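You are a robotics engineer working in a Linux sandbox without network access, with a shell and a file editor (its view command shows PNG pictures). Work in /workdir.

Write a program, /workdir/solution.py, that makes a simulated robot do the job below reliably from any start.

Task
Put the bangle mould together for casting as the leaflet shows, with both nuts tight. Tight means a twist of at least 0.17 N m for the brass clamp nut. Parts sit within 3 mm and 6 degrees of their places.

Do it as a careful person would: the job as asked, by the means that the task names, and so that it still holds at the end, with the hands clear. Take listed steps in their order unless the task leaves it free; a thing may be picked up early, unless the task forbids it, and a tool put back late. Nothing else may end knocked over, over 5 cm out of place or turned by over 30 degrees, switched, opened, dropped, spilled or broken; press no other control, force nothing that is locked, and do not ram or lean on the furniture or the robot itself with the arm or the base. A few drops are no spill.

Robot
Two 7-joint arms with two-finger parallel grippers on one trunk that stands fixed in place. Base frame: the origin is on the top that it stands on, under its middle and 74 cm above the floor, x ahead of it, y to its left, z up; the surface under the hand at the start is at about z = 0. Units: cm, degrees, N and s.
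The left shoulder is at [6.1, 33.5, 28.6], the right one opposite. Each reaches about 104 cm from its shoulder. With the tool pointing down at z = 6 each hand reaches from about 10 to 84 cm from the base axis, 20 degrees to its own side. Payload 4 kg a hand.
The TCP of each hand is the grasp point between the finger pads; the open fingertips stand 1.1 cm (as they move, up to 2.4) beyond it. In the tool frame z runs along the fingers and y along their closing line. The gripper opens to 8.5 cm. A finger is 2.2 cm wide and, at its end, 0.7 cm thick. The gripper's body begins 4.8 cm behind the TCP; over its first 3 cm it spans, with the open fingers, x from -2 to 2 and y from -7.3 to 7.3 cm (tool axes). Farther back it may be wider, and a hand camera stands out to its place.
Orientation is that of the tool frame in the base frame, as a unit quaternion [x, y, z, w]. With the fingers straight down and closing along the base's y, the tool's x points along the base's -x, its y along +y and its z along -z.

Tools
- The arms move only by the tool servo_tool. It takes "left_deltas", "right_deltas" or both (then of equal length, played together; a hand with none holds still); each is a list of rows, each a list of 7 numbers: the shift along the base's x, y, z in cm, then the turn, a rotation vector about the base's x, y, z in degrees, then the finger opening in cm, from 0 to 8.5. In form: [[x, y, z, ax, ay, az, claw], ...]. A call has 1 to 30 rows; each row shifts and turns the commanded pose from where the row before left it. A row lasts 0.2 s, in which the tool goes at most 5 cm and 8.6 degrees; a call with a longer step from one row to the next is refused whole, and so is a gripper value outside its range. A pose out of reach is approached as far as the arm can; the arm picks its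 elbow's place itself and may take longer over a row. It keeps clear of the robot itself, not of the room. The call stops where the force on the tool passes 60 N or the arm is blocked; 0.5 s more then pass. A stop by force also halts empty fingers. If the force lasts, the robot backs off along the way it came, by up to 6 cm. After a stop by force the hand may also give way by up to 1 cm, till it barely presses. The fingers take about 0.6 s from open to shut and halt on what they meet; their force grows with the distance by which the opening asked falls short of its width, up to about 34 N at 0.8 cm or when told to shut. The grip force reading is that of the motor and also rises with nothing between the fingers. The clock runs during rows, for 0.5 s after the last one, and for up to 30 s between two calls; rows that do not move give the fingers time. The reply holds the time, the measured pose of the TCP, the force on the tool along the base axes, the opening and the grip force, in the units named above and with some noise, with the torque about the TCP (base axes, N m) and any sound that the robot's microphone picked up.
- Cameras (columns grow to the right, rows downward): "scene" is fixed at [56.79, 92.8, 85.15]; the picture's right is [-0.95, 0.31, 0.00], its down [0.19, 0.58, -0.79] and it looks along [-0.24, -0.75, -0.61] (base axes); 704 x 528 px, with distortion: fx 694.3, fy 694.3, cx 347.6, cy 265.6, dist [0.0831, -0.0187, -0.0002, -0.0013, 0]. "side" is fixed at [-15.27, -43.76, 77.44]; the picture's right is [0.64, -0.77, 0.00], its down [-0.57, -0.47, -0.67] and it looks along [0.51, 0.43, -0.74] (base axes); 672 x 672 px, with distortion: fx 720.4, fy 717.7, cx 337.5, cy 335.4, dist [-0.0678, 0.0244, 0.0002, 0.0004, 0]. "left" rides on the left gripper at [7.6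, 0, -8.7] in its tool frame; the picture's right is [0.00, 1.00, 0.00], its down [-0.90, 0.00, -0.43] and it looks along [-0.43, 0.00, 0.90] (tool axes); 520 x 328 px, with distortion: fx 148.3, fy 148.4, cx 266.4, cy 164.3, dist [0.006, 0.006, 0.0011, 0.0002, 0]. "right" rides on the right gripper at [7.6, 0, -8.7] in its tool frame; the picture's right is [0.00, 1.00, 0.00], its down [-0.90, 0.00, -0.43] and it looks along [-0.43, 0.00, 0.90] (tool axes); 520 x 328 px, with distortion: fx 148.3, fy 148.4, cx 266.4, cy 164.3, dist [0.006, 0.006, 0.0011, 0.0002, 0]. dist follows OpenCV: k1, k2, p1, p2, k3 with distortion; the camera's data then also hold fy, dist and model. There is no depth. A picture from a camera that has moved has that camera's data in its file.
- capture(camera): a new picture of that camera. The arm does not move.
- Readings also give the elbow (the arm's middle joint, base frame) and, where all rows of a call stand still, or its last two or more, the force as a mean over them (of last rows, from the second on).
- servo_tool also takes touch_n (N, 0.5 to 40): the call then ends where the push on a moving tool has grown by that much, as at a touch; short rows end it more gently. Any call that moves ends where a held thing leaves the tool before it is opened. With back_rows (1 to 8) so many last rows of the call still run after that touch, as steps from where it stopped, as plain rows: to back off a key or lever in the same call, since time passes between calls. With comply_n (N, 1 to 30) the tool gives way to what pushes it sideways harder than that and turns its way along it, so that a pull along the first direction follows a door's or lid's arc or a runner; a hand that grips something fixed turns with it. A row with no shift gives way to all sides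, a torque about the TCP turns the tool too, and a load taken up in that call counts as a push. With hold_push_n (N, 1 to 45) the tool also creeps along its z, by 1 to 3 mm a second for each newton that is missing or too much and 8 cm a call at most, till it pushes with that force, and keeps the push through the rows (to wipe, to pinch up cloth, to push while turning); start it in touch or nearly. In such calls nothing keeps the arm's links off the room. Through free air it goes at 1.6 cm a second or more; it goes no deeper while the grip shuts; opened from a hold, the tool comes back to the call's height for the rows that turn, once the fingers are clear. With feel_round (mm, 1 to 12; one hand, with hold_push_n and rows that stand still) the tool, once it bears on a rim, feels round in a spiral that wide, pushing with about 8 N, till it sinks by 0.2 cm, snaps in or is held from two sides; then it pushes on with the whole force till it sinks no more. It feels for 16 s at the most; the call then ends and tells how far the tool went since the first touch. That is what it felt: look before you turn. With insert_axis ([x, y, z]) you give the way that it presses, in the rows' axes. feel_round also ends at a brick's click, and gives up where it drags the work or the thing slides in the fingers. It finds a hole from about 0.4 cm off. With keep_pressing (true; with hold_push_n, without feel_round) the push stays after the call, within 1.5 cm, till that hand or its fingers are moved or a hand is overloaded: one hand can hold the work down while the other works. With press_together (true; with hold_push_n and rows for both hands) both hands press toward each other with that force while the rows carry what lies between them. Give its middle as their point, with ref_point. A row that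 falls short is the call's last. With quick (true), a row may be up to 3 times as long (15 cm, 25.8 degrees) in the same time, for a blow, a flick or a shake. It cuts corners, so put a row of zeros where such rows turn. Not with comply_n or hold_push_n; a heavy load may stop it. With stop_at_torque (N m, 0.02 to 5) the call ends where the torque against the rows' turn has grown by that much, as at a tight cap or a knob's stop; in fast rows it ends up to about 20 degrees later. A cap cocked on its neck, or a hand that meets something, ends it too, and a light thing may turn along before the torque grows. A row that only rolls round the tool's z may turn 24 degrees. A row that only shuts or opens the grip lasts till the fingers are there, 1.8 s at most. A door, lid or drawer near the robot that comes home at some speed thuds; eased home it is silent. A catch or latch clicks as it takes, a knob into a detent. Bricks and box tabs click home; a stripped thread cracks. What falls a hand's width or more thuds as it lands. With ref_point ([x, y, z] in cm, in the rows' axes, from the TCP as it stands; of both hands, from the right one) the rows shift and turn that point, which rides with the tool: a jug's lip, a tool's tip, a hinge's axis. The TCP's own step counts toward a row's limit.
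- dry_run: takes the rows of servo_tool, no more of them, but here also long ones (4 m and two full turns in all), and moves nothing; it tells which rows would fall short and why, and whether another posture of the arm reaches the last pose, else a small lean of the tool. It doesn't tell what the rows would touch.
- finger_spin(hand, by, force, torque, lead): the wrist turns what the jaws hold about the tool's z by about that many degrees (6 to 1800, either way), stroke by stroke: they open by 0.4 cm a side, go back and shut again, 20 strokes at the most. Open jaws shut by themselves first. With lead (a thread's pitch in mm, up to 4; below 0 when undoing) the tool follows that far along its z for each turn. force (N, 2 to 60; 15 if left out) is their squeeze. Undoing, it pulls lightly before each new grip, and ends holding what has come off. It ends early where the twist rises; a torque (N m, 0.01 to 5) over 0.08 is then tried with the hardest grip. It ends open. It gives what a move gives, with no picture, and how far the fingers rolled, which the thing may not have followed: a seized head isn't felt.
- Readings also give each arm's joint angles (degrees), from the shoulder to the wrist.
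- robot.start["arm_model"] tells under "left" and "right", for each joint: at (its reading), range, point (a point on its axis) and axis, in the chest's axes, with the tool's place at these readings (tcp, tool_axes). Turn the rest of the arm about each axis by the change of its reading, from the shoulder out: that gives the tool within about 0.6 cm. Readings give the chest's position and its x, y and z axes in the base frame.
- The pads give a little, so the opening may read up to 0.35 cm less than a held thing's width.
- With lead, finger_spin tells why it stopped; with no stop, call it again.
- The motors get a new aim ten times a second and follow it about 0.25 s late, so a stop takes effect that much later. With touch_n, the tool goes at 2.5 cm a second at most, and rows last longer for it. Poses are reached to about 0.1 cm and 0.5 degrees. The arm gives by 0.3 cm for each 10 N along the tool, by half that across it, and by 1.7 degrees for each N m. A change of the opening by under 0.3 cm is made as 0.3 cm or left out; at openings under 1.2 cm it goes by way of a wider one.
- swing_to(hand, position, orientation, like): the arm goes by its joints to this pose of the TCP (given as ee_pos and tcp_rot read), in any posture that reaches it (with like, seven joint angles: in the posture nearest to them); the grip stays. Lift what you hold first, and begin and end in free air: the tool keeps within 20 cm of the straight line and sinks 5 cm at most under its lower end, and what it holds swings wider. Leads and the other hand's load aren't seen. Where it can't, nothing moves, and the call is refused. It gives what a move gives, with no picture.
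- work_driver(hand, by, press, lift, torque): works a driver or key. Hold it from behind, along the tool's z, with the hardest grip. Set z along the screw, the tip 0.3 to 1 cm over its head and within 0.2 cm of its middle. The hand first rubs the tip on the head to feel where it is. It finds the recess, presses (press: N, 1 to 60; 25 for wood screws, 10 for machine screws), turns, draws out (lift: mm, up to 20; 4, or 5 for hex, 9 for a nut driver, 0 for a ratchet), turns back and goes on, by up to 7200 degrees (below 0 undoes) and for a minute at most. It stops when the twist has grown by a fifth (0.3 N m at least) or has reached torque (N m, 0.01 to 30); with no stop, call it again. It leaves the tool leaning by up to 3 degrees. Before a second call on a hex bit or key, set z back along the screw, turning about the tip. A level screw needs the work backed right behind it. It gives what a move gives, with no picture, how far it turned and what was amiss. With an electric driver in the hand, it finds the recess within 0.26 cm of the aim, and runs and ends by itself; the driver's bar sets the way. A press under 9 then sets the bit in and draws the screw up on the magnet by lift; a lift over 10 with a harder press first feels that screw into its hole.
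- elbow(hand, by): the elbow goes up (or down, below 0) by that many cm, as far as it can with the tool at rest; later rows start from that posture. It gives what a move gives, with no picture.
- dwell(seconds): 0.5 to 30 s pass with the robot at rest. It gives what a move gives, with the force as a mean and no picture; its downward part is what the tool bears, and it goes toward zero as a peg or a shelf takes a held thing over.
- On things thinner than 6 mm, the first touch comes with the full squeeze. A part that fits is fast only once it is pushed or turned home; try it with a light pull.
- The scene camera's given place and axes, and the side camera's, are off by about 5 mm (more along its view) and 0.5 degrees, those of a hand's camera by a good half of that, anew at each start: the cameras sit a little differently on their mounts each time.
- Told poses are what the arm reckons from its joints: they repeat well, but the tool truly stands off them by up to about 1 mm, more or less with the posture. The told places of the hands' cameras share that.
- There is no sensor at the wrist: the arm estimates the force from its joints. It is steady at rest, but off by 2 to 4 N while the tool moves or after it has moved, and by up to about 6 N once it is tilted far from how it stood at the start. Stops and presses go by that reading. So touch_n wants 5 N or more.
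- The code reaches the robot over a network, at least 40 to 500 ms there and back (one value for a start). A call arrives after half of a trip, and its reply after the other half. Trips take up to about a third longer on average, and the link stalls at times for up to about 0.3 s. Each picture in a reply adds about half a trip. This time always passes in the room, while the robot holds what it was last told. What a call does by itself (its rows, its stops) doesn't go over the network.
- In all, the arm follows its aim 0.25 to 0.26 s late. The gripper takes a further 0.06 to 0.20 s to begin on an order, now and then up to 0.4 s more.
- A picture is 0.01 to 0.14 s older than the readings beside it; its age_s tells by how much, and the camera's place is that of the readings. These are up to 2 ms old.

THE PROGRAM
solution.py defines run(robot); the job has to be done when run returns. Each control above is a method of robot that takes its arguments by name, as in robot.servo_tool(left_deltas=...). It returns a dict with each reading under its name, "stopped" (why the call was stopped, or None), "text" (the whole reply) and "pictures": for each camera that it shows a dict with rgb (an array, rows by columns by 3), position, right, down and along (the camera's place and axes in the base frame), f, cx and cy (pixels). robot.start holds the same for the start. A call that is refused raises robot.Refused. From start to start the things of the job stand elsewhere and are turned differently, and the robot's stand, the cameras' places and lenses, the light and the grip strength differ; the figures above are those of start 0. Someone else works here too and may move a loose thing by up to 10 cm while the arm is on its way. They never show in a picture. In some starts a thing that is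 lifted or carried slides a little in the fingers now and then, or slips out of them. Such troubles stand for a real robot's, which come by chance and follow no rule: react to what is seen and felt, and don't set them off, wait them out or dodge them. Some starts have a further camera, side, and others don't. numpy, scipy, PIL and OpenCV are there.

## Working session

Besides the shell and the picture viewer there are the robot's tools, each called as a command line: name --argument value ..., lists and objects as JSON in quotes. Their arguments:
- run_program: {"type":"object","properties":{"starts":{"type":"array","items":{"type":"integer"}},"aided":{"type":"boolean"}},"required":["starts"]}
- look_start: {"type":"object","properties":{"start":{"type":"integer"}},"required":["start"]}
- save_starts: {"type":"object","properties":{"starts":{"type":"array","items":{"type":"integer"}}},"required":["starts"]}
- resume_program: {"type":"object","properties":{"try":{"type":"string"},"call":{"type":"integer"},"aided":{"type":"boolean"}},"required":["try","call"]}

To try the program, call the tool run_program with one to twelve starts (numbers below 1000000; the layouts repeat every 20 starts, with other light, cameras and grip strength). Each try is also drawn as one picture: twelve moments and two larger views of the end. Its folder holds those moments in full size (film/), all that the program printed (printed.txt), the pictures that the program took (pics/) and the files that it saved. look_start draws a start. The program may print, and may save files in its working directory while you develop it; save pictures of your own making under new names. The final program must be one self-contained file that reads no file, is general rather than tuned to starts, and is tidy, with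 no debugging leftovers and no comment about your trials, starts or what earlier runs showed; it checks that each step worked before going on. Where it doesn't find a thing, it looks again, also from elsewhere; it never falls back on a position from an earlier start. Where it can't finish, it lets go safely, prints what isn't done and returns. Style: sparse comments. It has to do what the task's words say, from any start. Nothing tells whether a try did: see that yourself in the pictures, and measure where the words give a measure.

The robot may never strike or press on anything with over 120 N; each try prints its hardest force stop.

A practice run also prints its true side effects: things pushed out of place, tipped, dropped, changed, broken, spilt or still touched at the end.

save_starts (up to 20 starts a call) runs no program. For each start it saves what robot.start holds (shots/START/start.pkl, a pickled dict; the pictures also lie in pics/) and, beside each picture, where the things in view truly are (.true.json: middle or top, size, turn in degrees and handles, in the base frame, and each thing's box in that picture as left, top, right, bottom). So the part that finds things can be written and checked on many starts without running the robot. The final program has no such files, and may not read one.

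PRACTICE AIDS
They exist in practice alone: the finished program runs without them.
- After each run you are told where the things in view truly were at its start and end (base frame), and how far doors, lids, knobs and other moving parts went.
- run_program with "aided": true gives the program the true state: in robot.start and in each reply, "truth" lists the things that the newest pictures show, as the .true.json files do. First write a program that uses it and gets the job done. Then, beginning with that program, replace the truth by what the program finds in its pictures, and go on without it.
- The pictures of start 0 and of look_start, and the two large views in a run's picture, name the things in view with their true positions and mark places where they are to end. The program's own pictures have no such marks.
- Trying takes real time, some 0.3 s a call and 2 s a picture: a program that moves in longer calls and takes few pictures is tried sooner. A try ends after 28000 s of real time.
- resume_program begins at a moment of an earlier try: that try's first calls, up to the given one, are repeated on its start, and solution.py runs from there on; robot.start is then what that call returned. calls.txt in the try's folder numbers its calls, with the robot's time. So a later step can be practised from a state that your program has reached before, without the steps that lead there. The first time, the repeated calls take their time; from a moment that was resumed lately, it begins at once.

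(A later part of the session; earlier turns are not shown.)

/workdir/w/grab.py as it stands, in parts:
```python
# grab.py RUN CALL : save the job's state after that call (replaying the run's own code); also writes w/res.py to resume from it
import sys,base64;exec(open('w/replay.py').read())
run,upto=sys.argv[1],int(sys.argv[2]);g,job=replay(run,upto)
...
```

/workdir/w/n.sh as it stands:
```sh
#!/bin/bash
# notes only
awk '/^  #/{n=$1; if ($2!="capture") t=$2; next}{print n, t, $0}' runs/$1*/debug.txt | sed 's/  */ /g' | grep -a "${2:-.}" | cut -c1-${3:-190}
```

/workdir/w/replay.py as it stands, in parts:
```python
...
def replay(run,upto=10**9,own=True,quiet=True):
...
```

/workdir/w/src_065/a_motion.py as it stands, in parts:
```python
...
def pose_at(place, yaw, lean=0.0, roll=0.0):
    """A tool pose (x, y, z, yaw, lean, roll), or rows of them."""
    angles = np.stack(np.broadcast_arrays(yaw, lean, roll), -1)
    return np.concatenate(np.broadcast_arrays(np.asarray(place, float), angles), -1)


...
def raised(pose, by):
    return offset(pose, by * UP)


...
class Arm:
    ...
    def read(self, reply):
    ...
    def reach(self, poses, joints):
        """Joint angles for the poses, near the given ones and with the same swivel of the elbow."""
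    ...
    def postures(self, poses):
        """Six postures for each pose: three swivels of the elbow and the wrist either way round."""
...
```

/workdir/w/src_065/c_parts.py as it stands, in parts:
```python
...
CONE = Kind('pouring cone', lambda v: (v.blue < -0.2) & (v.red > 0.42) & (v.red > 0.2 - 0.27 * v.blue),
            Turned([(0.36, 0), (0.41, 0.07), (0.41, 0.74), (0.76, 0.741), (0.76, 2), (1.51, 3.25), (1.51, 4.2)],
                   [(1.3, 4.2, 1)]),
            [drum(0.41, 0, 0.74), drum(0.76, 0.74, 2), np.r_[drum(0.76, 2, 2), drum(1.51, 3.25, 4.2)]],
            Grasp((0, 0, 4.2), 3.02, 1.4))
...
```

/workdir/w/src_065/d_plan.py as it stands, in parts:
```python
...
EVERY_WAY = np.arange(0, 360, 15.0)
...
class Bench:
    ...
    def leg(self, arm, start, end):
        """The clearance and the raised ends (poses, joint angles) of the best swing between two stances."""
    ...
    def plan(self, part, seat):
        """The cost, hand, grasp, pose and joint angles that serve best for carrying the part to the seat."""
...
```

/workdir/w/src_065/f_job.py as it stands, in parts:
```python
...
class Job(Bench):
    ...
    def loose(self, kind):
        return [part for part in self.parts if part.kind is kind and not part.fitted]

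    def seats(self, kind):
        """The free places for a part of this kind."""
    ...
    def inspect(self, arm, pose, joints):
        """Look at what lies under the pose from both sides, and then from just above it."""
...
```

```bash
cd /workdir; for s in 251 254 255 261; do echo "== $s"; w/s.sh 066_start$s | cut -c1-600; done; tail -60 runs/066_start255/debug.txt | cut -c1-260
```

```text
== 251
cal l 0.94 cal r 0.97 
#33 102.0 core l 19,32 y180 l25 L:-0.0 
#68 182.9 half shell l 28,27 y173 l5 L:0.3 0.0 P:0.44 
#109 247.9 half shell l 29,34 y-7 l-5 #122 !the fingers missed the half shell 
#122 277.1 half shell l 29,34 y-7 l-5 #130 !the half shell keeps moving 
#130 285.6 half shell r 26,31 y34 l30 TURNED45 L:0.0 P:0.43 
#180 381.4 plate r 30,-15 y0 l0 L:0.0 
#215 442.0 nut r 22,-13 y210 l0 G:0.01 L:-0.1 
#250 495.9 nut r 21,-22 y210 l15 G:0.01 L:0.0 
#285 555.5 SPIN left N4.51/0.79 N3.91/0.79 
#310 784.1 SPIN right N4.47/0.60 N3.88/0.65 
#335 1020.3 pouring cone r 18,-30 y195 l30 RELAY #355 !the vent tube lies awkwardly 
#355 1073.8 vent tube l 20,-29 y-98 l30 RELAY #378 !the vent tube lies awkwardly 
#378 1157.7 vent tube l 29,28 y75 l-40 G:0.02 L:-0.0 
#417 1228.6 pouring cone r 30,-15 y195 l0 G:-0.01 L:-0.0 
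#453 1286.4 REVIEW
== 254
cal l 0.96 cal r 0.97 
#33 105.3 core l 28,32 y180 l10 #49 !the left arm: stopped in row 3 (left hand): the held thing lef 
#64 208.9 core l 28,32 y180 l10 #70 !the core keeps moving 
#70 244.5 core l 30,27 y165 l0 #86 !the left arm: stopped (left hand): the held thing left the too 
#102 313.2 core l 28,18 y165 l0 #116 !the fingers missed the core 
#116 384.3 core l 28,18 y165 l0 #123 !the core keeps moving 
#123 392.0 core l 27,18 y-154 l0 L:-0.1 
#156 473.7 half shell l 39,30 y184 l0 L:0.0 P:0.45 
#194 549.7 half shell l 34,21 y209 l0 L:0.3 0.0 P:0.49 
#242 621.1 plate r 40,-20 y180 l0 #262 CH [-0.01 0. 0.62] 0.0 0.66  #264 CH [0.11 0. 0.01] -1.5 0.78  L:-0.0 
#276 674.7 nut r 29,-34 y150 l10 G:-0.02 L:-0.0 
#312 729.2 nut r 27,-29 y195 l10 #329 CH [ 0.05 -0. 0.27] -0.0 0.75  #333 CH [0.04 0. 0.18] -0.0 0.90  G:0.12 L:-0.1 
#347 784.0 SPIN left N4.57/0.57 N4.00/0.61 
#372 1019.8 SPIN right N4.58/0.68 N4.03/0.73 
#397 1257.1 vent tube r 37,-12 y225 l0 G:-0.01 L:-0.0 
#432 1310.6 pouring cone r 44,-33 y-26 l-35 #463 !the pouring cone lies awkwardly 
#463 1388.5 pouring cone r 41,-22 y-60 l-45 #470 !the pouring cone keeps moving 
#470 1397.1 pouring cone r 40,-21 y-60 l-40 #485 !the right arm: stopped in row 3 (right hand): the held thing l 
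#502 1468.5 pouring cone r 41,-24 y-68 l-40 G:0.04 L:-0.0 
#537 1551.9 REVIEW
== 255
cal l 0.96 cal r 0.96 
#33 107.3 core l 19,21 y135 l15 #56 CH [ 0.13 -0. 0.47] 0.0 0.88  L:-0.0 
#68 205.4 half shell l 28,15 y175 l0 L:0.0 P:0.41 
#105 269.4 half shell l 28,22 y176 l5 L:0.0 P:0.37 
#150 336.4 plate r 29,-24 y179 l5 #166 !the right arm: stopped in row 3 (right hand): the held thing l 
#182 399.1 plate r 29,-24 y178 l5 L:-0.0 
#215 468.1 nut r 23,-40 y165 l15 G:-0.03 L:-0.1 
#250 530.3 nut r 21,-25 y255 l20 #267 CH [ 0.07 -0. 0.2 ] 0.0 0.92  G:-0.06 L:-0.0 
#285 586.1 SPIN left N4.49/0.73 N3.81/0.73 
#312 832.1 SPIN left N4.46/0.57 N3.90/0.63 
#336 1060.0 vent tube r 31,-33 y240 l0 G:-0.02 L:-0.0 
#372 1122.7 pouring cone r 22,-20 y225 l10 #384 !the fingers missed the pouring cone 
#384 1144.3 pouring cone r 22,-20 y225 l10 #391 !the pouring cone keeps moving 
#391 1154.5 pouring cone r 22,-25 y98 l-50 #393 !the right arm has no clear way 
#393 1165.1 pouring cone r 22,-25 y278 l30 #415 CH [-0.38 -0. 0.45] -0.0 0.54  G:-0.64 #418 !the foot of the pouring cone is not where it should be 
#426 1239.5 pouring cone r 22,-26 y98 l-45 #428 !the right arm has no clear way 
#428 1245.7 pouring cone r 22,-26 y98 l-30 #428 !the right arm has no clear way 
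#428 1245.7 pouring cone r 22,-26 y98 l-45 #428 !the right arm has no clear way 
#428 1245.7 pouring cone r 22,-26 y98 l-30 #428 !the right arm has no clear way 
#428 1245.7 pouring cone r 22,-26 y98 l-45 #428 !the right arm has no clear way 
#428 1245.7 pouring cone r 22,-26 y98 l-30 #428 !the right arm has no clear way 
#428 1245.7 pouring cone r 22,-26 y98 l-45 #428 !the right arm has no clear way 
#428 1245.7 pouring cone r 22,-26 y98 l-30 #428 !the right arm has no clear way 
#428 1245.7 pouring cone r 22,-26 y98 l-45 #428 !the right arm has no clear way 
#428 1245.7 pouring cone r 22,-26 y98 l-30 #428 !the right arm has no clear way 
#428 1245.7 pouring cone r 22,-26 y98 l-45 #428 !the right arm has no clear way
== 261
cal l 0.97 cal r 0.94 
#33 110.2 core l 23,22 y150 l10 L:-0.0 
#67 189.8 half shell l 35,26 y156 l0 L:0.0 P:0.39 
#105 258.1 half shell l 32,17 y350 l0 L:0.0 P:0.45 
#149 338.6 plate r 35,-25 y180 l0 L:0.0 
#183 400.9 nut r 25,-38 y165 l15 G:-0.04 L:-0.0 
#218 464.3 nut r 24,-28 y195 l15 G:-0.01 L:-0.0 
#253 521.5 SPIN left N4.57/0.77 N3.97/0.78 
#281 790.6 SPIN left N4.62/0.62 N3.98/0.65 
#305 1024.8 vent tube r 31,-34 y225 l0 #322 !the right arm: stopped (right hand): the held thing left the t 
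#339 1093.5 vent tube r 34,-15 y76 l-35 #362 !the vent tube lies awkwardly 
#362 1176.5 vent tube r 36,-26 y-45 l-35 G:0.08 L:0.7 0.7 -0.0 
#407 1262.2 pouring cone r 26,-18 y270 l0 G:0.01 L:-0.0 
#444 1327.7 REVIEW
   gauge -0.64
  #418 1215.1 servo_tool r  [21.22, -0.52, 11.02] F [-1.6, -2.1, -2.0] T [0.3, -0.15, -0.34] w 3.0 24.5 J [22, 36, -10, 125, -54, 47, 151]
TROUBLE the foot of the pouring cone is not where it should be
   shift 100.0 [ 22.1  -25.39   3.38 278.2   30.     0.  ]
   route 1.2 z16
  #419 1217.5 servo_tool r  [21.17, -0.54, 16.03] F [-1.5, -1.7, -2.6] T [0.29, -0.1, -0.25] w 3.0 25.0 J [23, 28, -9, 123, -49, 54, 142]
  REFUSED swing_to {'hand': 'right', 'position': array([ 22.1 , -25.39,  16.  ]), 'orientation': array([ 0.63,  0.73, -0.17,  0.2 ]), 'like': array([ 56.47,  13.97,  -2.4 , 133.87,  22.53,  58.35,  22.9 ])} it found no way there; nothing moved
   route 1.2 z22 1.3 z10
  #420 1221.2 servo_tool r  [21.16, -0.59, 14.01] F [-1.9, -1.9, -1.9] T [0.28, -0.15, -0.23] w 3.0 23.7 J [22, 31, -10, 124, -51, 51, 146]
  #421 1224.8 swing_to r {'position': [28.0, -5.0, 22.0]} [27.99, -5.0, 21.99] F [-0.6, -1.6, -1.5] T [0.28, -0.17, -0.04] w 3.0 24.1 J [50, 12, -2, 110, 1, 58, 127]
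  #422 1231.5 swing_to r {'position': [22.097888186245413, -25.38729640450855, 10.0]} [22.13, -25.35, 10.02] F [1.2, -0.5, -0.4] T [0.15, 0.2, 0.04] w 3.0 24.6 J [57, 25, -2, 138, 28, 45, 15]
  #423 1232.9 servo_tool r  [22.06, -25.44, 5.87] F [1.4, -0.2, 0.0] T [0.18, 0.12, -0.04] w 3.0 23.9 J [58, 33, -1, 140, 34, 36, 7]
  #424 1235.9 servo_tool r {'touch_n': 7} [22.11, -25.33, 3.33] F [1.5, 0.2, 0.6] T [0.14, 0.16, 0.06] w 3.0 24.4 J [60, 38, 2, 140, 37, 30, 4] stopped in row 11 (right hand): the force on the tool changed by as much as was asked; the commanded pose now lies o
  #425 1237.5 servo_tool r  [22.11, -25.35, 3.33] F [1.7, -0.2, -0.2] T [0.11, 0.18, 0.06] w 3.88 0.2 J [60, 38, 2, 140, 37, 30, 4]
  #426 1239.5 servo_tool r  [22.08, -25.33, 7.88] F [2.2, 0.6, -2.2] T [-0.11, 0.18, -0.08] w 3.88 0.2 J [56, 29, -3, 139, 31, 41, 10]
PICK pouring cone right [ 22.14 -25.54   3.19  98.1  -45.     0.  ] [ 47.28  52.37 -25.   130.02  46.68  58.18 161.4 ]  
BACK OUT right [ 22.1  -25.39  10.   278.2   30.     0.  ]
  #427 1244.5 servo_tool r  [22.06, -25.41, 9.98] F [2.7, -0.6, -1.3] T [0.07, 0.33, -0.22] w 8.52 0.0 J [55, 25, -4, 138, 29, 45, 14]
  #428 1245.7 servo_tool r  [22.06, -25.4, 9.97] F [2.7, -0.6, -1.2] T [0.07, 0.35, -0.22] w 8.52 0.0 J [55, 25, -4, 138, 29, 45, 14]
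TROUBLE the right arm has no clear way
PICK pouring cone right [ 22.19 -25.89   3.34  98.1  -30.     0.  ] [ 39.31  41.81 -25.   140.28  54.39  42.57 161.96]  
TROUBLE the right arm has no clear way
PICK pouring cone right [ 22.14 -25.54   3.19  98.1  -45.     0.  ] [ 47.28  52.37 -25.   130.02  46.68  58.18 161.4 ]  
TROUBLE the right arm has no clear way
PICK pouring cone right [ 22.19 -25.89   3.34  98.1  -30.     0.  ] [ 39.31  41.81 -25.   140.28  54.39  42.57 161.96]  
TROUBLE the right arm has no clear way
PICK pouring cone right [ 22.14 -25.54   3.19  98.1  -45.     0.  ] [ 47.28  52.37 -25.   130.02  46.68  58.18 161.4 ]  
TROUBLE the right arm has no clear way
PICK pouring cone right [ 22.19 -25.89   3.34  98.1  -30.     0.  ] [ 39.31  41.81 -25.   140.28  54.39  42.57 161.96]  
TROUBLE the right arm has no clear way
PICK pouring cone right [ 22.14 -25.54   3.19  98.1  -45.     0.  ] [ 47.28  52.37 -25.   130.02  46.68  58.18 161.4 ]  
TROUBLE the right arm has no clear way
PICK pouring cone right [ 22.19 -25.89   3.34  98.1  -30.     0.  ] [ 39.31  41.81 -25.   140.28  54.39  42.57 161.96]  
TROUBLE the right arm has no clear way
PICK pouring cone right [ 22.14 -25.54   3.19  98.1  -45.     0.  ] [ 47.28  52.37 -25.   130.02  46.68  58.18 161.4 ]  
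TROUBLE the right arm has no clear way
PICK pouring cone right [ 22.19 -25.89   3.34  98.1  -30.     0.  ] [ 39.31  41.81 -25.   140.28  54.39  42.57 161.96]  
TROUBLE the right arm has no clear way
PICK pouring cone right [ 22.14 -25.54   3.19  98.1  -45.     0.  ] [ 47.28  52.37 -25.   130.02  46.68  58.18 161.4 ]  
TROUBLE the right arm has no clear way
GAVE UP Traceback (most recent call last):
  File "solution.py", line 1814, in run
    job.assemble()
    ~~~~~~~~~~~~^^
  File "solution.py", line 1791, in assemble
    self.to_do()[0][1]()
    ~~~~~~~~~~~~~~~~~~^^
  File "solution.py", line 1657, in attempt
    part = self.spot(expected, self.inspect(arm, grip, joints))
                               ~~~~~~~~~~~~^^^^^^^^^^^^^^^^^^^
  File "solution.py", line 1258, in inspect
    self.travel(arm, *((poses[ways[0]], angles[ways[0]]) if ways else (hover, arm.reach(hover, joints)[0])))
    ~~~~~~~~~~~^^^^^^^^^^^^^^^^^^^^^^^^^^^^^^^^^^^^^^^^^^^^^^^^^^^^^^^^^^^^^^^^^^^^^^^^^^^^^^^^^^^^^^^^^^^^^
  File "solution.py", line 852, in travel
    raise Refusal(f'the {arm.side} arm has no clear way')
<run_path>.Refusal: the right arm has no clear way

  #429 1272.1 servo_tool r  [22.15, -25.36, 15.04] F [1.3, -0.3, -1.0] T [0.1, 0.09, -0.05] w 8.52 0.0 J [53, 16, -6, 134, 24, 57, 21]
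   route 1.3 z25
  #430 1275.6 swing_to r {'position': [28.0, -34.0, 25.0]} [28.06, -33.99, 24.99] F [1.1, -1.1, -1.8] T [0.24, 0.08, -0.04] w 8.52 0.1 J [-1, -8, 1, 125, 0, 63, 3]
```

```bash
cd /workdir && cat src/d_plan.py
```

```text
# ---------------------------------------------------------------- getting about

EVERY_WAY = np.arange(0, 360, 15.0)
FINGER_CORNERS = 16


class Bench:
    """The two arms and the parts between them."""

    def __init__(self, robot):
        self.robot = robot
        self.parts, self.blocked, self.vacated = [], [], []
        self.arms = [Arm(robot, side, self.blocked) for side in ('left', 'right')]
        # Till the room is measured, the arms keep to a narrow space.
        self.leaflet, self.sides = np.array([[38.0, -60, 0], [38.0, 60, 0]]), [46.0, 46.0]

    def other(self, arm):
        return self.arms[1 - self.arms.index(arm)]

    def rest(self, arm):
        pose = pose_at([28, 34 * arm.sign, 25], 180)
        return pose, arm.postures(pose[None])[0]

    def links(self, arm, joints):
        p, _, points, _ = arm.chain(joints)
        shoulder, elbow, wrist = points[:, 1:2], points[:, 3:4], points[:, 5:6]
        steps = np.linspace(0, 1, 5)[:, None]
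        return np.concatenate([(shoulder + elbow) / 2, elbow + (wrist - elbow) * steps,
                               wrist + (p[:, None] - wrist) * steps[1:3] * 0.8], 1)

    def obstacles(self, skip):
        """Balls (x, y, z, radius) that stand for the parts, the arms' columns and the two ends of the leaflet."""
        end = np.array([(x, 0, z) for z in range(0, 27, 2) for x in np.arange(max(z / 2, 2.5), 19, 3)])
        groups = [(part.at(part.kind.points), 0.0) for part in self.parts if part is not skip]
        groups += [(arm.shoulder + np.arange(0, 26, 2)[:, None] * UP, 5.2) for arm in self.arms]
        groups += [(corner + end, 1.2) for corner in self.leaflet]
        return np.concatenate([np.c_[points, np.full(len(points), radius)] for points, radius in groups])

    def clearance(self, arm, joints, opening, skip=None, load=None):
        """The least gap that rows of joint angles leave to the parts and the room."""
        p, R = arm.chain(joints)[:2]
        boxes = hand_boxes(opening)
        corners = np.concatenate([box(b[:, 0], (b[1, 1], -b[1, 1]), b[:, 2]) for b in boxes])
        if load is not None:
            boxes = np.r_[boxes, [[load.min(0), [load[:, 0].max(), abs(load[:, 1]).max(), load[:, 2].max()]]]]
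        hand = p[:, None] + corners @ R.transpose(0, 2, 1)
        body = np.concatenate([hand, self.links(arm, joints)], 1)
        thick = np.r_[np.zeros(len(corners)), np.full(body.shape[1] - len(corners), 5.0)]
        x, y, z = body.transpose(2, 0, 1)
        idle = self.other(arm)
        pose, parked = self.rest(idle)
        beside = np.r_[self.links(idle, parked[None])[0], [pose[:3] + 4 * UP, pose[:3] + 10 * UP]]
        foot_x, foot_y, _ = self.leaflet.T
        short, past = np.interp(y, foot_y, foot_x) - x, np.maximum(foot_y[0] - y, y - foot_y[1])
        berth = np.where(np.arange(len(thick)) < FINGER_CORNERS, -0.7, 1.0)
        limits = [np.maximum(0.9 * (short + z / 2), past) - berth, short + 17, self.sides[0] - y, self.sides[1] + y,
                  np.hypot(x, y) - 10, np.linalg.norm(body[:, :, None] - beside, axis=3).min(2) - 10]
        gaps = [np.min(limits, 0) - thick, (z - thick - 1.7)[:, FINGER_CORNERS:]]
        obstacles = self.obstacles(skip)
        local = (obstacles[:, :3] - p[:, None]) @ R
        local[..., 1] = abs(local[..., 1])
        for low, high in boxes:
            apart = np.linalg.norm(local - np.clip(local, low, high), axis=2) - obstacles[:, 3]
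            gaps.append(np.where(apart > 0.1, apart, -5))
        return np.min([gap.min(1) for gap in gaps], 0)

    def choose(self, arm, poses, opening, skip, extra=0.0, load=None):
        """The cost, pose and joint angles of the best of the poses."""
        for pose, radius in self.blocked:
            alike = (abs((frame(*poses[:, 3:].T) * frame(*pose[3:])).sum(1))[:, 1:] > [0.9, 0.97]).all(1)
            extra = extra + 6.0 * alike * (np.linalg.norm(poses[:, :2] - pose[:2], axis=1) < radius)
        joints = arm.postures(poses)
        cost = strain(joints) + np.repeat(np.broadcast_to(extra, len(poses)), 6)
        able = np.flatnonzero(np.isfinite(cost))
        if len(able):
            gap = self.clearance(arm, joints[able], opening, skip, load)
            cost[able] += np.where(gap < 0.1, np.inf, 3 * np.maximum(0, 1.5 - gap))
        best = cost.argmin()
        return cost[best], poses[best // 6], joints[best]

    def handiest(self, poses, opening, extra, skip=None):
        """The hand, pose and joint angles that serve best for one of the poses."""
        cost, pose, joints, arm = min(((*self.choose(arm, poses, opening, skip, extra), arm) for arm in self.arms),
                                      key=lambda option: option[0])
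        if not np.isfinite(cost):
            raise Trouble(f'no hand gets to the {skip.kind.name if skip else "mould"}')
        return arm, pose, joints

    def lowest(self, arm, p, R):
        """The least height of the fingertips and the load at rows of tool poses."""
        points = np.r_[box((-1.1, 1.1), (-5, 5), (2.5,)), arm.load.points if arm.load else np.zeros((0, 3))]
        return (p[:, 2] + points @ R[:, 2].T).min()

    def leg(self, arm, start, end):
        """The clearance and the raised ends (poses, joint angles) of the best swing between two stances."""
        held, load = (arm.load.part, arm.load.points) if arm.load else (None, None)
        best = (-np.inf,)
        for height in (9, 10, 11, 12, 14, 16, 19, 22, 26, 30, 35):
            ends = np.array([raised(pose, max(0, height - pose[2])) for pose, _ in (start, end)])
            angles = arm.reach(ends, np.array([start[1], end[1]]))
            if (abs(angles) < arm.limits + [[3], [-2]]).all():
                path = np.linspace(*angles, 25)
                p, R = arm.chain(path)[:2]
                way = unit(p[-1] - p[0])
                stray = np.linalg.norm(p - p[0] - np.outer((p - p[0]) @ way, way), axis=1).max()
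                gap = min(1.5, self.clearance(arm, path, arm.opening, held, load).min(), self.lowest(arm, p, R) - 5,
                          19 - stray, p[:, 2].min() - ends[:, 2].min() + 5)
                best = max(best, (gap - height / 50, ends, angles[1]), key=lambda option: option[0])
                if gap == 1.5:
                    break
        return best

    def routes(self, arm, end):
        """Series of swings to a stance, the clearest first: direct, or by way of a stance in the open."""
        start = arm.aim, arm.joints
        routes = [[self.leg(arm, start, end)]]
        if routes[0][0][0] > 0:
            yield routes.pop()
        poses = np.concatenate([pose_at([28, y * arm.sign, 22], EVERY_WAY[::4]) for y in (5, 22)])
        for between in zip(poses, arm.postures(poses)[::6]):
            if np.isfinite(strain(between[1][None])):
                routes.append([self.leg(arm, start, between), self.leg(arm, between, end)])
        rated = [(min(leg[0] for leg in route) - 0.3 * len(route), route) for route in routes]
        yield from (route for gap, route in sorted(rated, key=lambda option: -option[0])[:4] if gap > -4)

    def cross(self, arm, pose, joints):
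        """Go up, swing over as low as is safe, and come down at the pose; tells whether there was a way."""
        for route in self.routes(arm, (pose, joints)):
            note('   route', *[f'{leg[0]:.1f} z{leg[1][1, 2]:.0f}' for leg in route])
            try:
                for _, ends, angles in route:
                    if abs(ends[0, 2] - arm.p[2]) > 0.2:
                        arm.go(ends[0])
                    arm.swing(ends[1], angles)
            except Refusal:
                if ends is route[0][1]:
                    continue
                break
            if ends[1, 2] > pose[2] + 0.2:
                arm.go(pose)
            return True
        return False

    def travel(self, arm, pose, joints):
        """Bring the hand to the pose, with the other one parked; one that is hemmed in backs out first."""
        if not np.array_equal(pose, self.rest(arm)[0]):
            self.park(self.other(arm))
        if self.cross(arm, pose, joints):
            return
        if arm.entry is not None:
            note('BACK OUT', arm.side, arm.entry)
            arm.back_out()
            if self.cross(arm, pose, joints):
                return
        self.blocked.append((pose, 12))
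        raise Refusal(f'the {arm.side} arm has no clear way')

    def park(self, arm):
        pose, joints = self.rest(arm)
        if np.linalg.norm(arm.p - pose[:3]) > 2 or abs(arm.joints - joints).max() > 30:
            self.travel(arm, pose, joints)

    def plan(self, part, seat):
        """The cost, hand, grasp, pose and joint angles that serve best for carrying the part to the seat."""
        kind, lying, best = part.kind, part.lying, (np.inf,)
        ideal = 0 if part.upright or not kind.round or (lying and not seat and kind in (VENT, CONE)) else -40
        leans = sorted(np.arange(-55, 56, 5.0), key=lambda lean: abs(lean + 0.1 - ideal))
        for grasp, lean in itertools.product(part.grasps(not seat), leans):
            slant = abs(lean - ideal) / 15 if ideal else abs(lean) / 8 + 2 * bool(lean)
            slant += 8 * bool(grasp.turned) + min(abs(grasp.turned) / 10, 5)
            if slant > best[0] or (abs(lean) > 40 and part.upright):
                continue
            across = grasp.turned + (bearing(part.R[:, 2]) if lying else part.yaw + 90)
            groups = [EVERY_WAY] if kind.round and not lying else across + np.array([[0.0], [180.0]])
            swept = box((-1.1, 1.1), (grasp.opening / 2,), (0, 2.4)) if lying and grasp.turned else None
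            for arm, yaws in itertools.product(self.arms, groups):
                cost, grip, joints = self.choose(arm, part.grips(grasp, yaws, lean), grasp.opening, part,
                                                 slant + max(0.0, -arm.sign * part.p[1]) / 4, swept)
                if cost < best[0]:
                    cost += self.landing(arm, Load(part, grasp, grip[:3], frame(*grip[3:])), seat)[0]
                if cost < best[0]:
                    best = (cost, arm, grasp, grip, joints)
        return best

    def spots(self, load):
        """Places that are known to be flat and roomy enough for the load."""
        return self.vacated[-2 * load.kind.big:] or [load.origin]

    def landing(self, arm, load, seat, yaws=EVERY_WAY, spot=None):
        """The cost, pose and joint angles for bringing the load to a seat or, with none, to a free spot."""
        opening = load.grasp.width + 0.6
        if seat:
            poses = load.over(seat.p + seat.short * UP, yaws if load.kind.round else [load.yaw_for(seat.yaw)])
            return self.choose(arm, poses, opening, load.part, np.inf if abs(load.lean) > 65 else 0.0)
        poses = np.concatenate([load.laid(spot, yaws) for spot in (self.spots(load) if spot is None else [spot])])
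        extra = np.maximum(0, -arm.sign * poses[:, 1]) / 4
        extra += load.tilt / 12 if load.kind in (NUT, CORE) else 15 * (load.tilt == 180)
        return self.choose(arm, poses, opening, load.part, extra, load.points)
```

View /workdir/runs/066_start255/film.png

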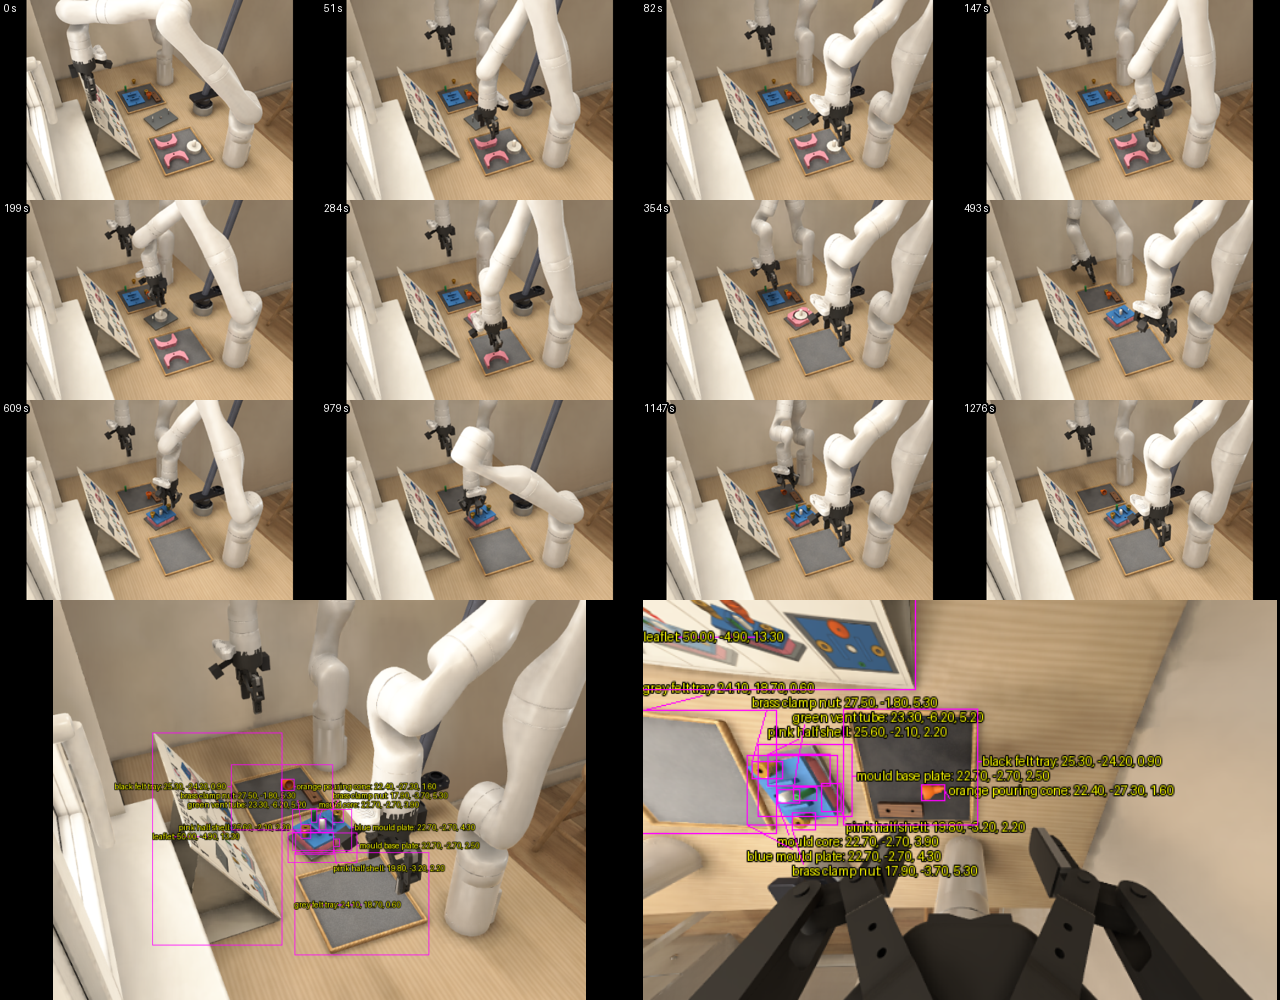

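```bash
cd /workdir && cat > w/t40.py <<'E'
exec(open('w/replay.py').read())
g,job=replay('066_start255',426)
np=g['np'];globals().update({k:v for k,v in g.items() if not k.startswith('__')})
for p in job.parts: print(p.kind.name,p.p,p.R[:,2],p.fitted,p.shifted,p.balks)
print(job.blocked)
arm=job.arms[1];print(arm.aim,arm.joints,arm.entry,job.leaflet,job.sides)
part=job.loose(CONE)[0];seat=job.seats(CONE)[0]
print('plan',job.plan(part,seat));print('shift',job.plan(part,None))
c,a,grasp,grip,joints=job.plan(part,seat)
def trav(arm,pose,joints):
    print('travel',pose,joints)
    start=arm.aim,arm.joints
    for h in (9,12,16,22,30,35):
        ends=np.array([raised(p,max(0,h-p[2])) for p in (arm.aim,pose)]);print(h,arm.reach(ends,np.array([arm.joints,joints])))
    print(job.leg(arm,start,(pose,joints))[0])
    poses = np.concatenate([pose_at([28, y * arm.sign, 22], EVERY_WAY[::4]) for y in (5, 22)])
    for b in zip(poses, arm.postures(poses)[::6]):
        print(b[0],b[1].round(),job.leg(arm,start,b)[0],job.leg(arm,b,(pose,joints))[0])
    raise SystemExit
job.travel=trav
job.inspect(a,grip,joints)
E
time python w/t40.py
```

```text
stopped 420 Done('mismatch 420 servo_tool swing_to')
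pouring cone [21.95  0.6   8.15] [ 0. -0.  1.] False True 0
vent tube [23.43 -6.25  3.27] [0. 0. 1.] True False 0
nut [17.9  -3.72  3.81] [0. 0. 1.] True False 0
nut [27.57 -1.86  3.9 ] [0. 0. 1.] True False 0
plate [22.8 -2.8  3.2] [0. 0. 1.] True False 0
half shell [22.7  -2.64  1.2 ] [0. 0. 1.] True False 0
half shell [22.89 -2.8   1.2 ] [0. 0. 1.] True False 0
core [22.73 -2.76  1.2 ] [0. 0. 1.] True False 0
base [22.79 -2.8   0.  ] [0. 0. 1.] True False 0
[(array([ 22.04, -24.77,  11.22,  97.96, -50.  ,   0.  ]), 12), (array([ 21.24,  -0.52,   9.04, 315.  , -43.08,   0.  ]), 4), (array([ 22.1 , -25.39,   3.38, 278.2 ,  30.  ,   0.  ]), 3)]
[ 21.24  -0.52  16.   315.   -43.08   0.  ] [ 22.7  28.1  -9.3 122.9 -49.3  53.5 142.4] [ 31.74  -0.94  16.   315.   -43.08   0.  ] [[ 39.25 -25.    -0.  ]
 [ 41.35  17.     0.  ]] [np.float64(58.0), np.float64(61.5)]
plan (np.float64(2.7896844945275068), <Arm object at 0x7fedf36f8ad0>, <Grasp object at 0x7fedf3eba650>, array([ 21.95,   0.6 ,  13.33, 135.  ,   0.  ,  -0.  ]), array([ 63.55,  21.23,   0.  , 117.17,  -0.01,  41.59, -18.55]))
shift (np.float64(0.8616595007691671), <Arm object at 0x7fedf36f8ad0>, <Grasp object at 0x7fedf3eba650>, array([ 21.95,   0.6 ,  13.33, 135.  ,   0.  ,  -0.  ]), array([ 63.55,  21.23,   0.  , 117.17,  -0.01,  41.59, -18.55]))
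travel [ 21.17   9.56  18.33 135.     0.     0.  ] [ 56.79   6.3    0.   125.89  -0.    47.81 -11.78]
9 [[ -2.27  -8.2    0.6  125.18   0.09  63.01   2.83]
 [ 56.79   6.3    0.   125.89  -0.    47.81 -11.78]]
12 [[ -2.27  -8.2    0.6  125.18   0.09  63.01   2.83]
 [ 56.79   6.3    0.   125.89  -0.    47.81 -11.78]]
16 [[ -2.27  -8.2    0.6  125.18   0.09  63.01   2.83]
 [ 56.79   6.3    0.   125.89  -0.    47.81 -11.78]]
22 [[ -2.27  -8.2    0.6  125.18   0.09  63.01   2.83]
 [ 56.79   2.58   0.   121.57  -0.    55.84 -11.78]]
30 [[ -2.21 -11.15   0.6  117.6    0.12  73.54   2.77]
 [ 56.79  -2.74   0.   110.61  -0.    72.13 -11.78]]
35 [[ -2.17 -12.64   0.6  109.35   0.13  83.28   2.74]
 [ 56.79  -4.35   0.   102.71  -0.    81.63 -11.78]]
1.32
[28.  5. 22.  0.  0.  0.] [ 52.  12.   0. 110.  -0.  58. 128.] 1.32 1.32
[28.  5. 22. 60.  0.  0.] [ 52.  12.   0. 110.  -0.  58.  68.] 1.32 1.32
[ 28.   5.  22. 120.   0.   0.] [ 52.  12.   0. 110.  -0.  58.   8.] 1.32 1.32
[ 28.   5.  22. 180.   0.   0.] [ 52.  12.   0. 110.  -0.  58. -52.] 1.32 1.32
[ 28.   5.  22. 240.   0.   0.] [  52.   12.    0.  110.   -0.   58. -112.] 1.32 1.32
[ 28.   5.  22. 300.   0.   0.] [  52.   12.    0.  110.   -0.   58. -172.] 1.32 1.32
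[28. 22. 22.  0.  0.  0.] [ 26.  -2.   0. 126.  -0.  56. 154.] 1.32 1.32
[28. 22. 22. 60.  0.  0.] [ 26.  -2.   0. 126.  -0.  56.  94.] 1.32 1.32
[ 28.  22.  22. 120.   0.   0.] [ 26.  -2.   0. 126.  -0.  56.  34.] 1.32 1.32
[ 28.  22.  22. 180.   0.   0.] [ 26.  -2.   0. 126.  -0.  56. -26.] 1.32 1.32
[ 28.  22.  22. 240.   0.   0.] [ 26.  -2.   0. 126.  -0.  56. -86.] 1.32 1.32
[ 28.  22.  22. 300.   0.   0.] [  26.   -2.    0.  126.   -0.   56. -146.] 1.32 1.32
real	1m54.373s
user	1m56.393s
sys	0m0.596s
```

```bash
cd /workdir && awk '/^  #372 /,/^  #419 /' runs/066_start255/debug.txt | cut -c1-230
```

```text
  #372 capture {'camera': 'right'}
   track plate [-0. -0.  0.] -0.10 m0.62 s0.62
   locate vent tube [23.34 -6.23  5.12] t0 y11.3 r0.82 m0.79 c0.70; [23.34 -6.23  5.13] t0 y11.3 r0.67 m0.79 c0.70;
   spigot 3.9999999999994977 -3.9999999999994977
PICK pouring cone right [ 21.76 -20.35   5.86 225.    10.     0.  ] [ 39.75  24.81   0.   140.61   2.19  24.54   3.17]  
   route 1.3 z11
  #373 1127.3 swing_to r {'position': [28.119264711982495, -26.718800095853194, 11.423032377959132]} [28.12, -26.8, 11.46] F [0.4, 0.1, -1.1] T [0.03, 0.03, 0.02] w 8.52 0.0 J [21, 16, 1, 133, 6, 40, 19]
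  #374 capture {'camera': 'right'}
  #375 1130.3 servo_tool r  [15.35, -13.97, 11.42] F [1.1, -0.9, -1.4] T [0.18, -0.03, 0.01] w 8.52 0.0 J [51, 16, -11, 135, 0, 39, -16]
  #376 capture {'camera': 'right'}
  #377 1132.5 servo_tool r  [21.74, -20.41, 11.38] F [0.8, 0.4, -1.5] T [-0.08, 0.24, 0.02] w 8.52 0.0 J [35, 14, -6, 137, 3, 39, 2]
  #378 capture {'camera': 'right'}
   locate pouring cone [ 21.62 -20.52   2.8 ] t0 y-0.0 r1.02 m0.89 c0.90; [ 21.48 -20.57   3.96] t0 y0.0 r0.28 m0.33 c0.53;
  #379 1134.9 servo_tool r  [21.72, -20.39, 11.38] F [0.7, 0.5, -1.3] T [-0.11, 0.24, 0.01] w 4.28 0.0 J [35, 14, -6, 137, 3, 39, 2]
  #380 1136.1 servo_tool r  [21.72, -20.39, 11.38] F [0.8, 0.4, -1.4] T [-0.08, 0.23, 0.03] w 4.28 0.2 J [35, 14, -6, 137, 3, 39, 2]
  #381 1139.1 servo_tool r {'touch_n': 7} [21.73, -20.37, 6.83] F [-0.6, -1.5, -1.9] T [0.22, -0.04, -0.01] w 4.28 0.1 J [36, 23, -4, 140, 5, 27, 0]
  #382 1141.0 servo_tool r {'touch_n': 7} [21.77, -20.38, 5.83] F [-0.4, -0.9, -1.0] T [0.21, -0.21, 0.12] w 4.28 0.1 J [37, 25, -4, 140, 6, 25, -1]
  #383 1142.6 servo_tool r  [21.78, -20.37, 5.83] F [-0.4, -0.9, -1.0] T [0.22, -0.2, 0.15] w 2.08 0.1 J [37, 25, -4, 140, 6, 25, -1]
  #384 1144.3 servo_tool r  [21.78, -20.37, 5.83] F [-0.5, -0.9, -1.1] T [0.23, -0.23, 0.13] w 4.28 0.0 J [37, 25, -4, 140, 6, 25, -1]
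TROUBLE the fingers missed the pouring cone
PICK pouring cone right [ 21.74 -20.41   5.83 225.    10.     0.  ] [ 39.7   24.85   0.   140.71   2.23  24.41   3.19]  
   route 1.3 z11
  #385 1147.5 servo_tool r  [21.69, -20.41, 10.01] F [0.3, -0.4, -1.7] T [0.11, -0.06, -0.1] w 4.28 0.0 J [35, 17, -6, 138, 4, 35, 1]
  #386 1149.3 swing_to r {'position': [28.099664577231888, -26.76910455260411, 11.423032377959132]} [28.1, -26.74, 11.43] F [-0.5, 0.4, -1.1] T [-0.05, -0.08, 0.13] w 4.28 0.0 J [20, 16, -1, 133, 7, 40, 18]
  #387 capture {'camera': 'right'}
  #388 1152.3 servo_tool r  [15.37, -14.05, 11.42] F [1.1, -1.4, -1.1] T [0.19, 0.1, -0.06] w 4.28 0.1 J [49, 16, -13, 135, 1, 39, -17]
  #389 capture {'camera': 'right'}
  #390 1154.5 servo_tool r  [21.71, -20.47, 11.38] F [0.7, -0.6, -0.6] T [0.12, 0.09, 0.02] w 4.28 0.1 J [33, 14, -7, 137, 4, 39, 1]
  #391 capture {'camera': 'right'}
   locate pouring cone [ 22.35 -27.02   1.7 ] t73 y98.0 r0.83 m0.83 c0.92; [ 22.08 -26.26   2.26] t176 y-159.8 r0.34 m0.46 c0.68;
TROUBLE the pouring cone keeps moving
PICK pouring cone right [ 22.04 -24.77   3.29  97.96 -50.    -0.  ] [ 49.62  55.88 -25.   125.43  43.87  64.   161.98]  
BACK OUT right [ 28.1  -26.77  11.42 225.    10.     0.  ]
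  #392 1163.2 servo_tool r  [21.69, -20.44, 11.38] F [0.7, -0.6, -0.6] T [0.13, 0.08, 0.02] w 4.28 0.0 J [34, 14, -7, 137, 4, 39, 1]
  #393 1165.1 servo_tool r  [28.04, -26.76, 11.38] F [0.5, -0.6, -1.3] T [0.09, 0.05, -0.06] w 4.28 0.1 J [22, 16, 1, 133, 6, 40, 19]
TROUBLE the right arm has no clear way
PICK pouring cone right [ 22.11 -25.29   3.53 277.96  30.     0.  ] [ 58.47  37.95   0.   140.04  37.4   31.56   2.42]  
   route 1.3 z11
  #394 1170.9 swing_to r {'position': [28.79664235365275, -31.321132543683056, 11.485063509456083]} [28.81, -31.33, 11.47] F [0.4, -0.7, -0.4] T [0.09, -0.09, -0.01] w 4.28 0.0 J [37, 22, -3, 138, 39, 45, 25]
  #395 capture {'camera': 'right'}
  #396 1173.1 servo_tool r  [30.99, -24.0, 11.48] F [0.9, -0.8, -1.2] T [0.0, 0.04, -0.08] w 4.28 0.1 J [43, 27, -5, 126, 32, 52, 25]
  #397 capture {'camera': 'right'}
  #398 1175.3 servo_tool r  [22.14, -25.31, 11.51] F [2.1, 0.0, -0.1] T [0.11, 0.26, -0.09] w 4.28 0.1 J [51, 22, -9, 137, 28, 49, 13]
  #399 capture {'camera': 'right'}
   locate pouring cone [ 22.35 -27.11   1.59] t73 y98.2 r0.92 m0.80 c0.88; [ 22.35 -27.11   1.6 ] t74 y98.4 r0.81 m0.83 c0.88;
  #400 1180.3 servo_tool r  [22.14, -25.32, 11.5] F [2.0, 0.0, 0.0] T [0.13, 0.23, -0.06] w 4.28 0.1 J [51, 22, -9, 137, 28, 50, 14]
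  #401 1181.5 servo_tool r  [22.14, -25.32, 11.5] F [2.0, 0.1, -0.1] T [0.1, 0.24, -0.08] w 4.28 0.1 J [51, 22, -9, 137, 28, 50, 14]
  #402 1185.2 servo_tool r {'touch_n': 7} [22.09, -25.4, 4.51] F [1.8, -0.1, -0.7] T [0.03, 0.15, 0.01] w 4.28 0.1 J [56, 36, -4, 140, 38, 34, 1]
  #403 1187.2 servo_tool r {'touch_n': 7} [22.12, -25.37, 3.31] F [1.5, -0.2, -0.6] T [0.04, 0.07, -0.02] w 4.28 0.1 J [57, 38, -2, 140, 40, 32, -1]
  #404 1189.0 servo_tool r  [22.12, -25.37, 3.32] F [1.5, 0.0, -0.6] T [0.03, 0.07, -0.01] w 3.0 24.8 J [57, 38, -2, 140, 40, 32, -1]
  #405 capture {'camera': 'right'}
   in hand [-0.01  0.    0.15] 0.0 0.76  [0.76 0.78]
  #406 1191.1 servo_tool r  [22.06, -25.37, 5.81] F [1.8, -0.2, -0.8] T [0.07, 0.08, -0.02] w 3.0 24.4 J [55, 33, -5, 140, 36, 37, 4]
  #407 capture {'camera': 'right'}
   in hand [0.   0.   0.01] 0.0 0.82  [0.82 0.82]
   route 1.2 z16
  #408 1193.5 servo_tool r  [22.04, -25.38, 15.96] F [1.6, 0.4, -0.5] T [0.01, 0.15, -0.1] w 3.0 23.6 J [49, 14, -12, 134, 24, 59, 20]
  #409 1201.0 swing_to r {'position': [31.741431463017477, -0.9392457160737887, 16.0]} [31.72, -0.92, 15.94] F [-2.0, -2.9, -1.4] T [0.37, -0.17, -0.35] w 3.0 24.5 J [21, 35, -3, 106, -42, 65, 139]
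  #410 1202.2 servo_tool r  [31.73, -0.92, 13.23] F [-1.9, -1.7, -1.8] T [0.29, -0.2, -0.33] w 3.0 24.4 J [20, 38, -4, 107, -43, 62, 142]
  #411 capture {'camera': 'right'}
   in hand [ 0.04 -0.   -0.06] 0.0 0.51  [0.51 0.81]
  #412 1204.7 servo_tool r  [23.52, -9.11, 13.23] F [-1.2, -1.9, -1.6] T [0.35, -0.09, -0.32] w 3.0 24.3 J [13, 31, -3, 126, -44, 56, 155]
  #413 capture {'camera': 'right'}
   in hand [ 0.06  0.   -0.13] 0.0 0.93  [0.93 0.92]
  #414 1206.9 servo_tool r  [22.73, -0.18, 13.19] F [-1.0, -1.2, -1.4] T [0.34, -0.16, -0.21] w 3.0 24.3 J [24, 33, -7, 121, -51, 52, 146]
  #415 capture {'camera': 'right'}
   in hand [-0.38 -0.    0.45] -0.0 0.54 CHANGED [0.54 0.56 0.55 0.56 0.8 ]
   track plate [ 0.1  -0.02  0.  ] -0.15 m0.83 s0.32
PLACE pouring cone [ 22.78  -0.15   7.72 315.   -43.08   0.  ] [ 29.26  40.73   0.   122.72 -59.61  49.65 158.93]
  #416 1209.2 servo_tool r  [21.19, -0.63, 11.06] F [-0.9, -1.3, -1.9] T [0.27, -0.09, -0.17] w 3.0 24.4 J [23, 35, -9, 125, -54, 47, 151]
  #417 1213.6 servo_tool r {'touch_n': 7} [21.2, -0.54, 8.4] F [-1.2, -2.1, -0.8] T [0.3, -0.01, -0.12] w 3.0 24.4 J [22, 40, -10, 125, -56, 44, 156] stopped in row 16 (right hand): the force on the tool changed by as much as was 
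   gauge -0.64
  #418 1215.1 servo_tool r  [21.22, -0.52, 11.02] F [-1.6, -2.1, -2.0] T [0.3, -0.15, -0.34] w 3.0 24.5 J [22, 36, -10, 125, -54, 47, 151]
TROUBLE the foot of the pouring cone is not where it should be
   shift 100.0 [ 22.1  -25.39   3.38 278.2   30.     0.  ]
   route 1.2 z16
  #419 1217.5 servo_tool r  [21.17, -0.54, 16.03] F [-1.5, -1.7, -2.6] T [0.29, -0.1, -0.25] w 3.0 25.0 J [23, 28, -9, 123, -49, 54, 142]
```

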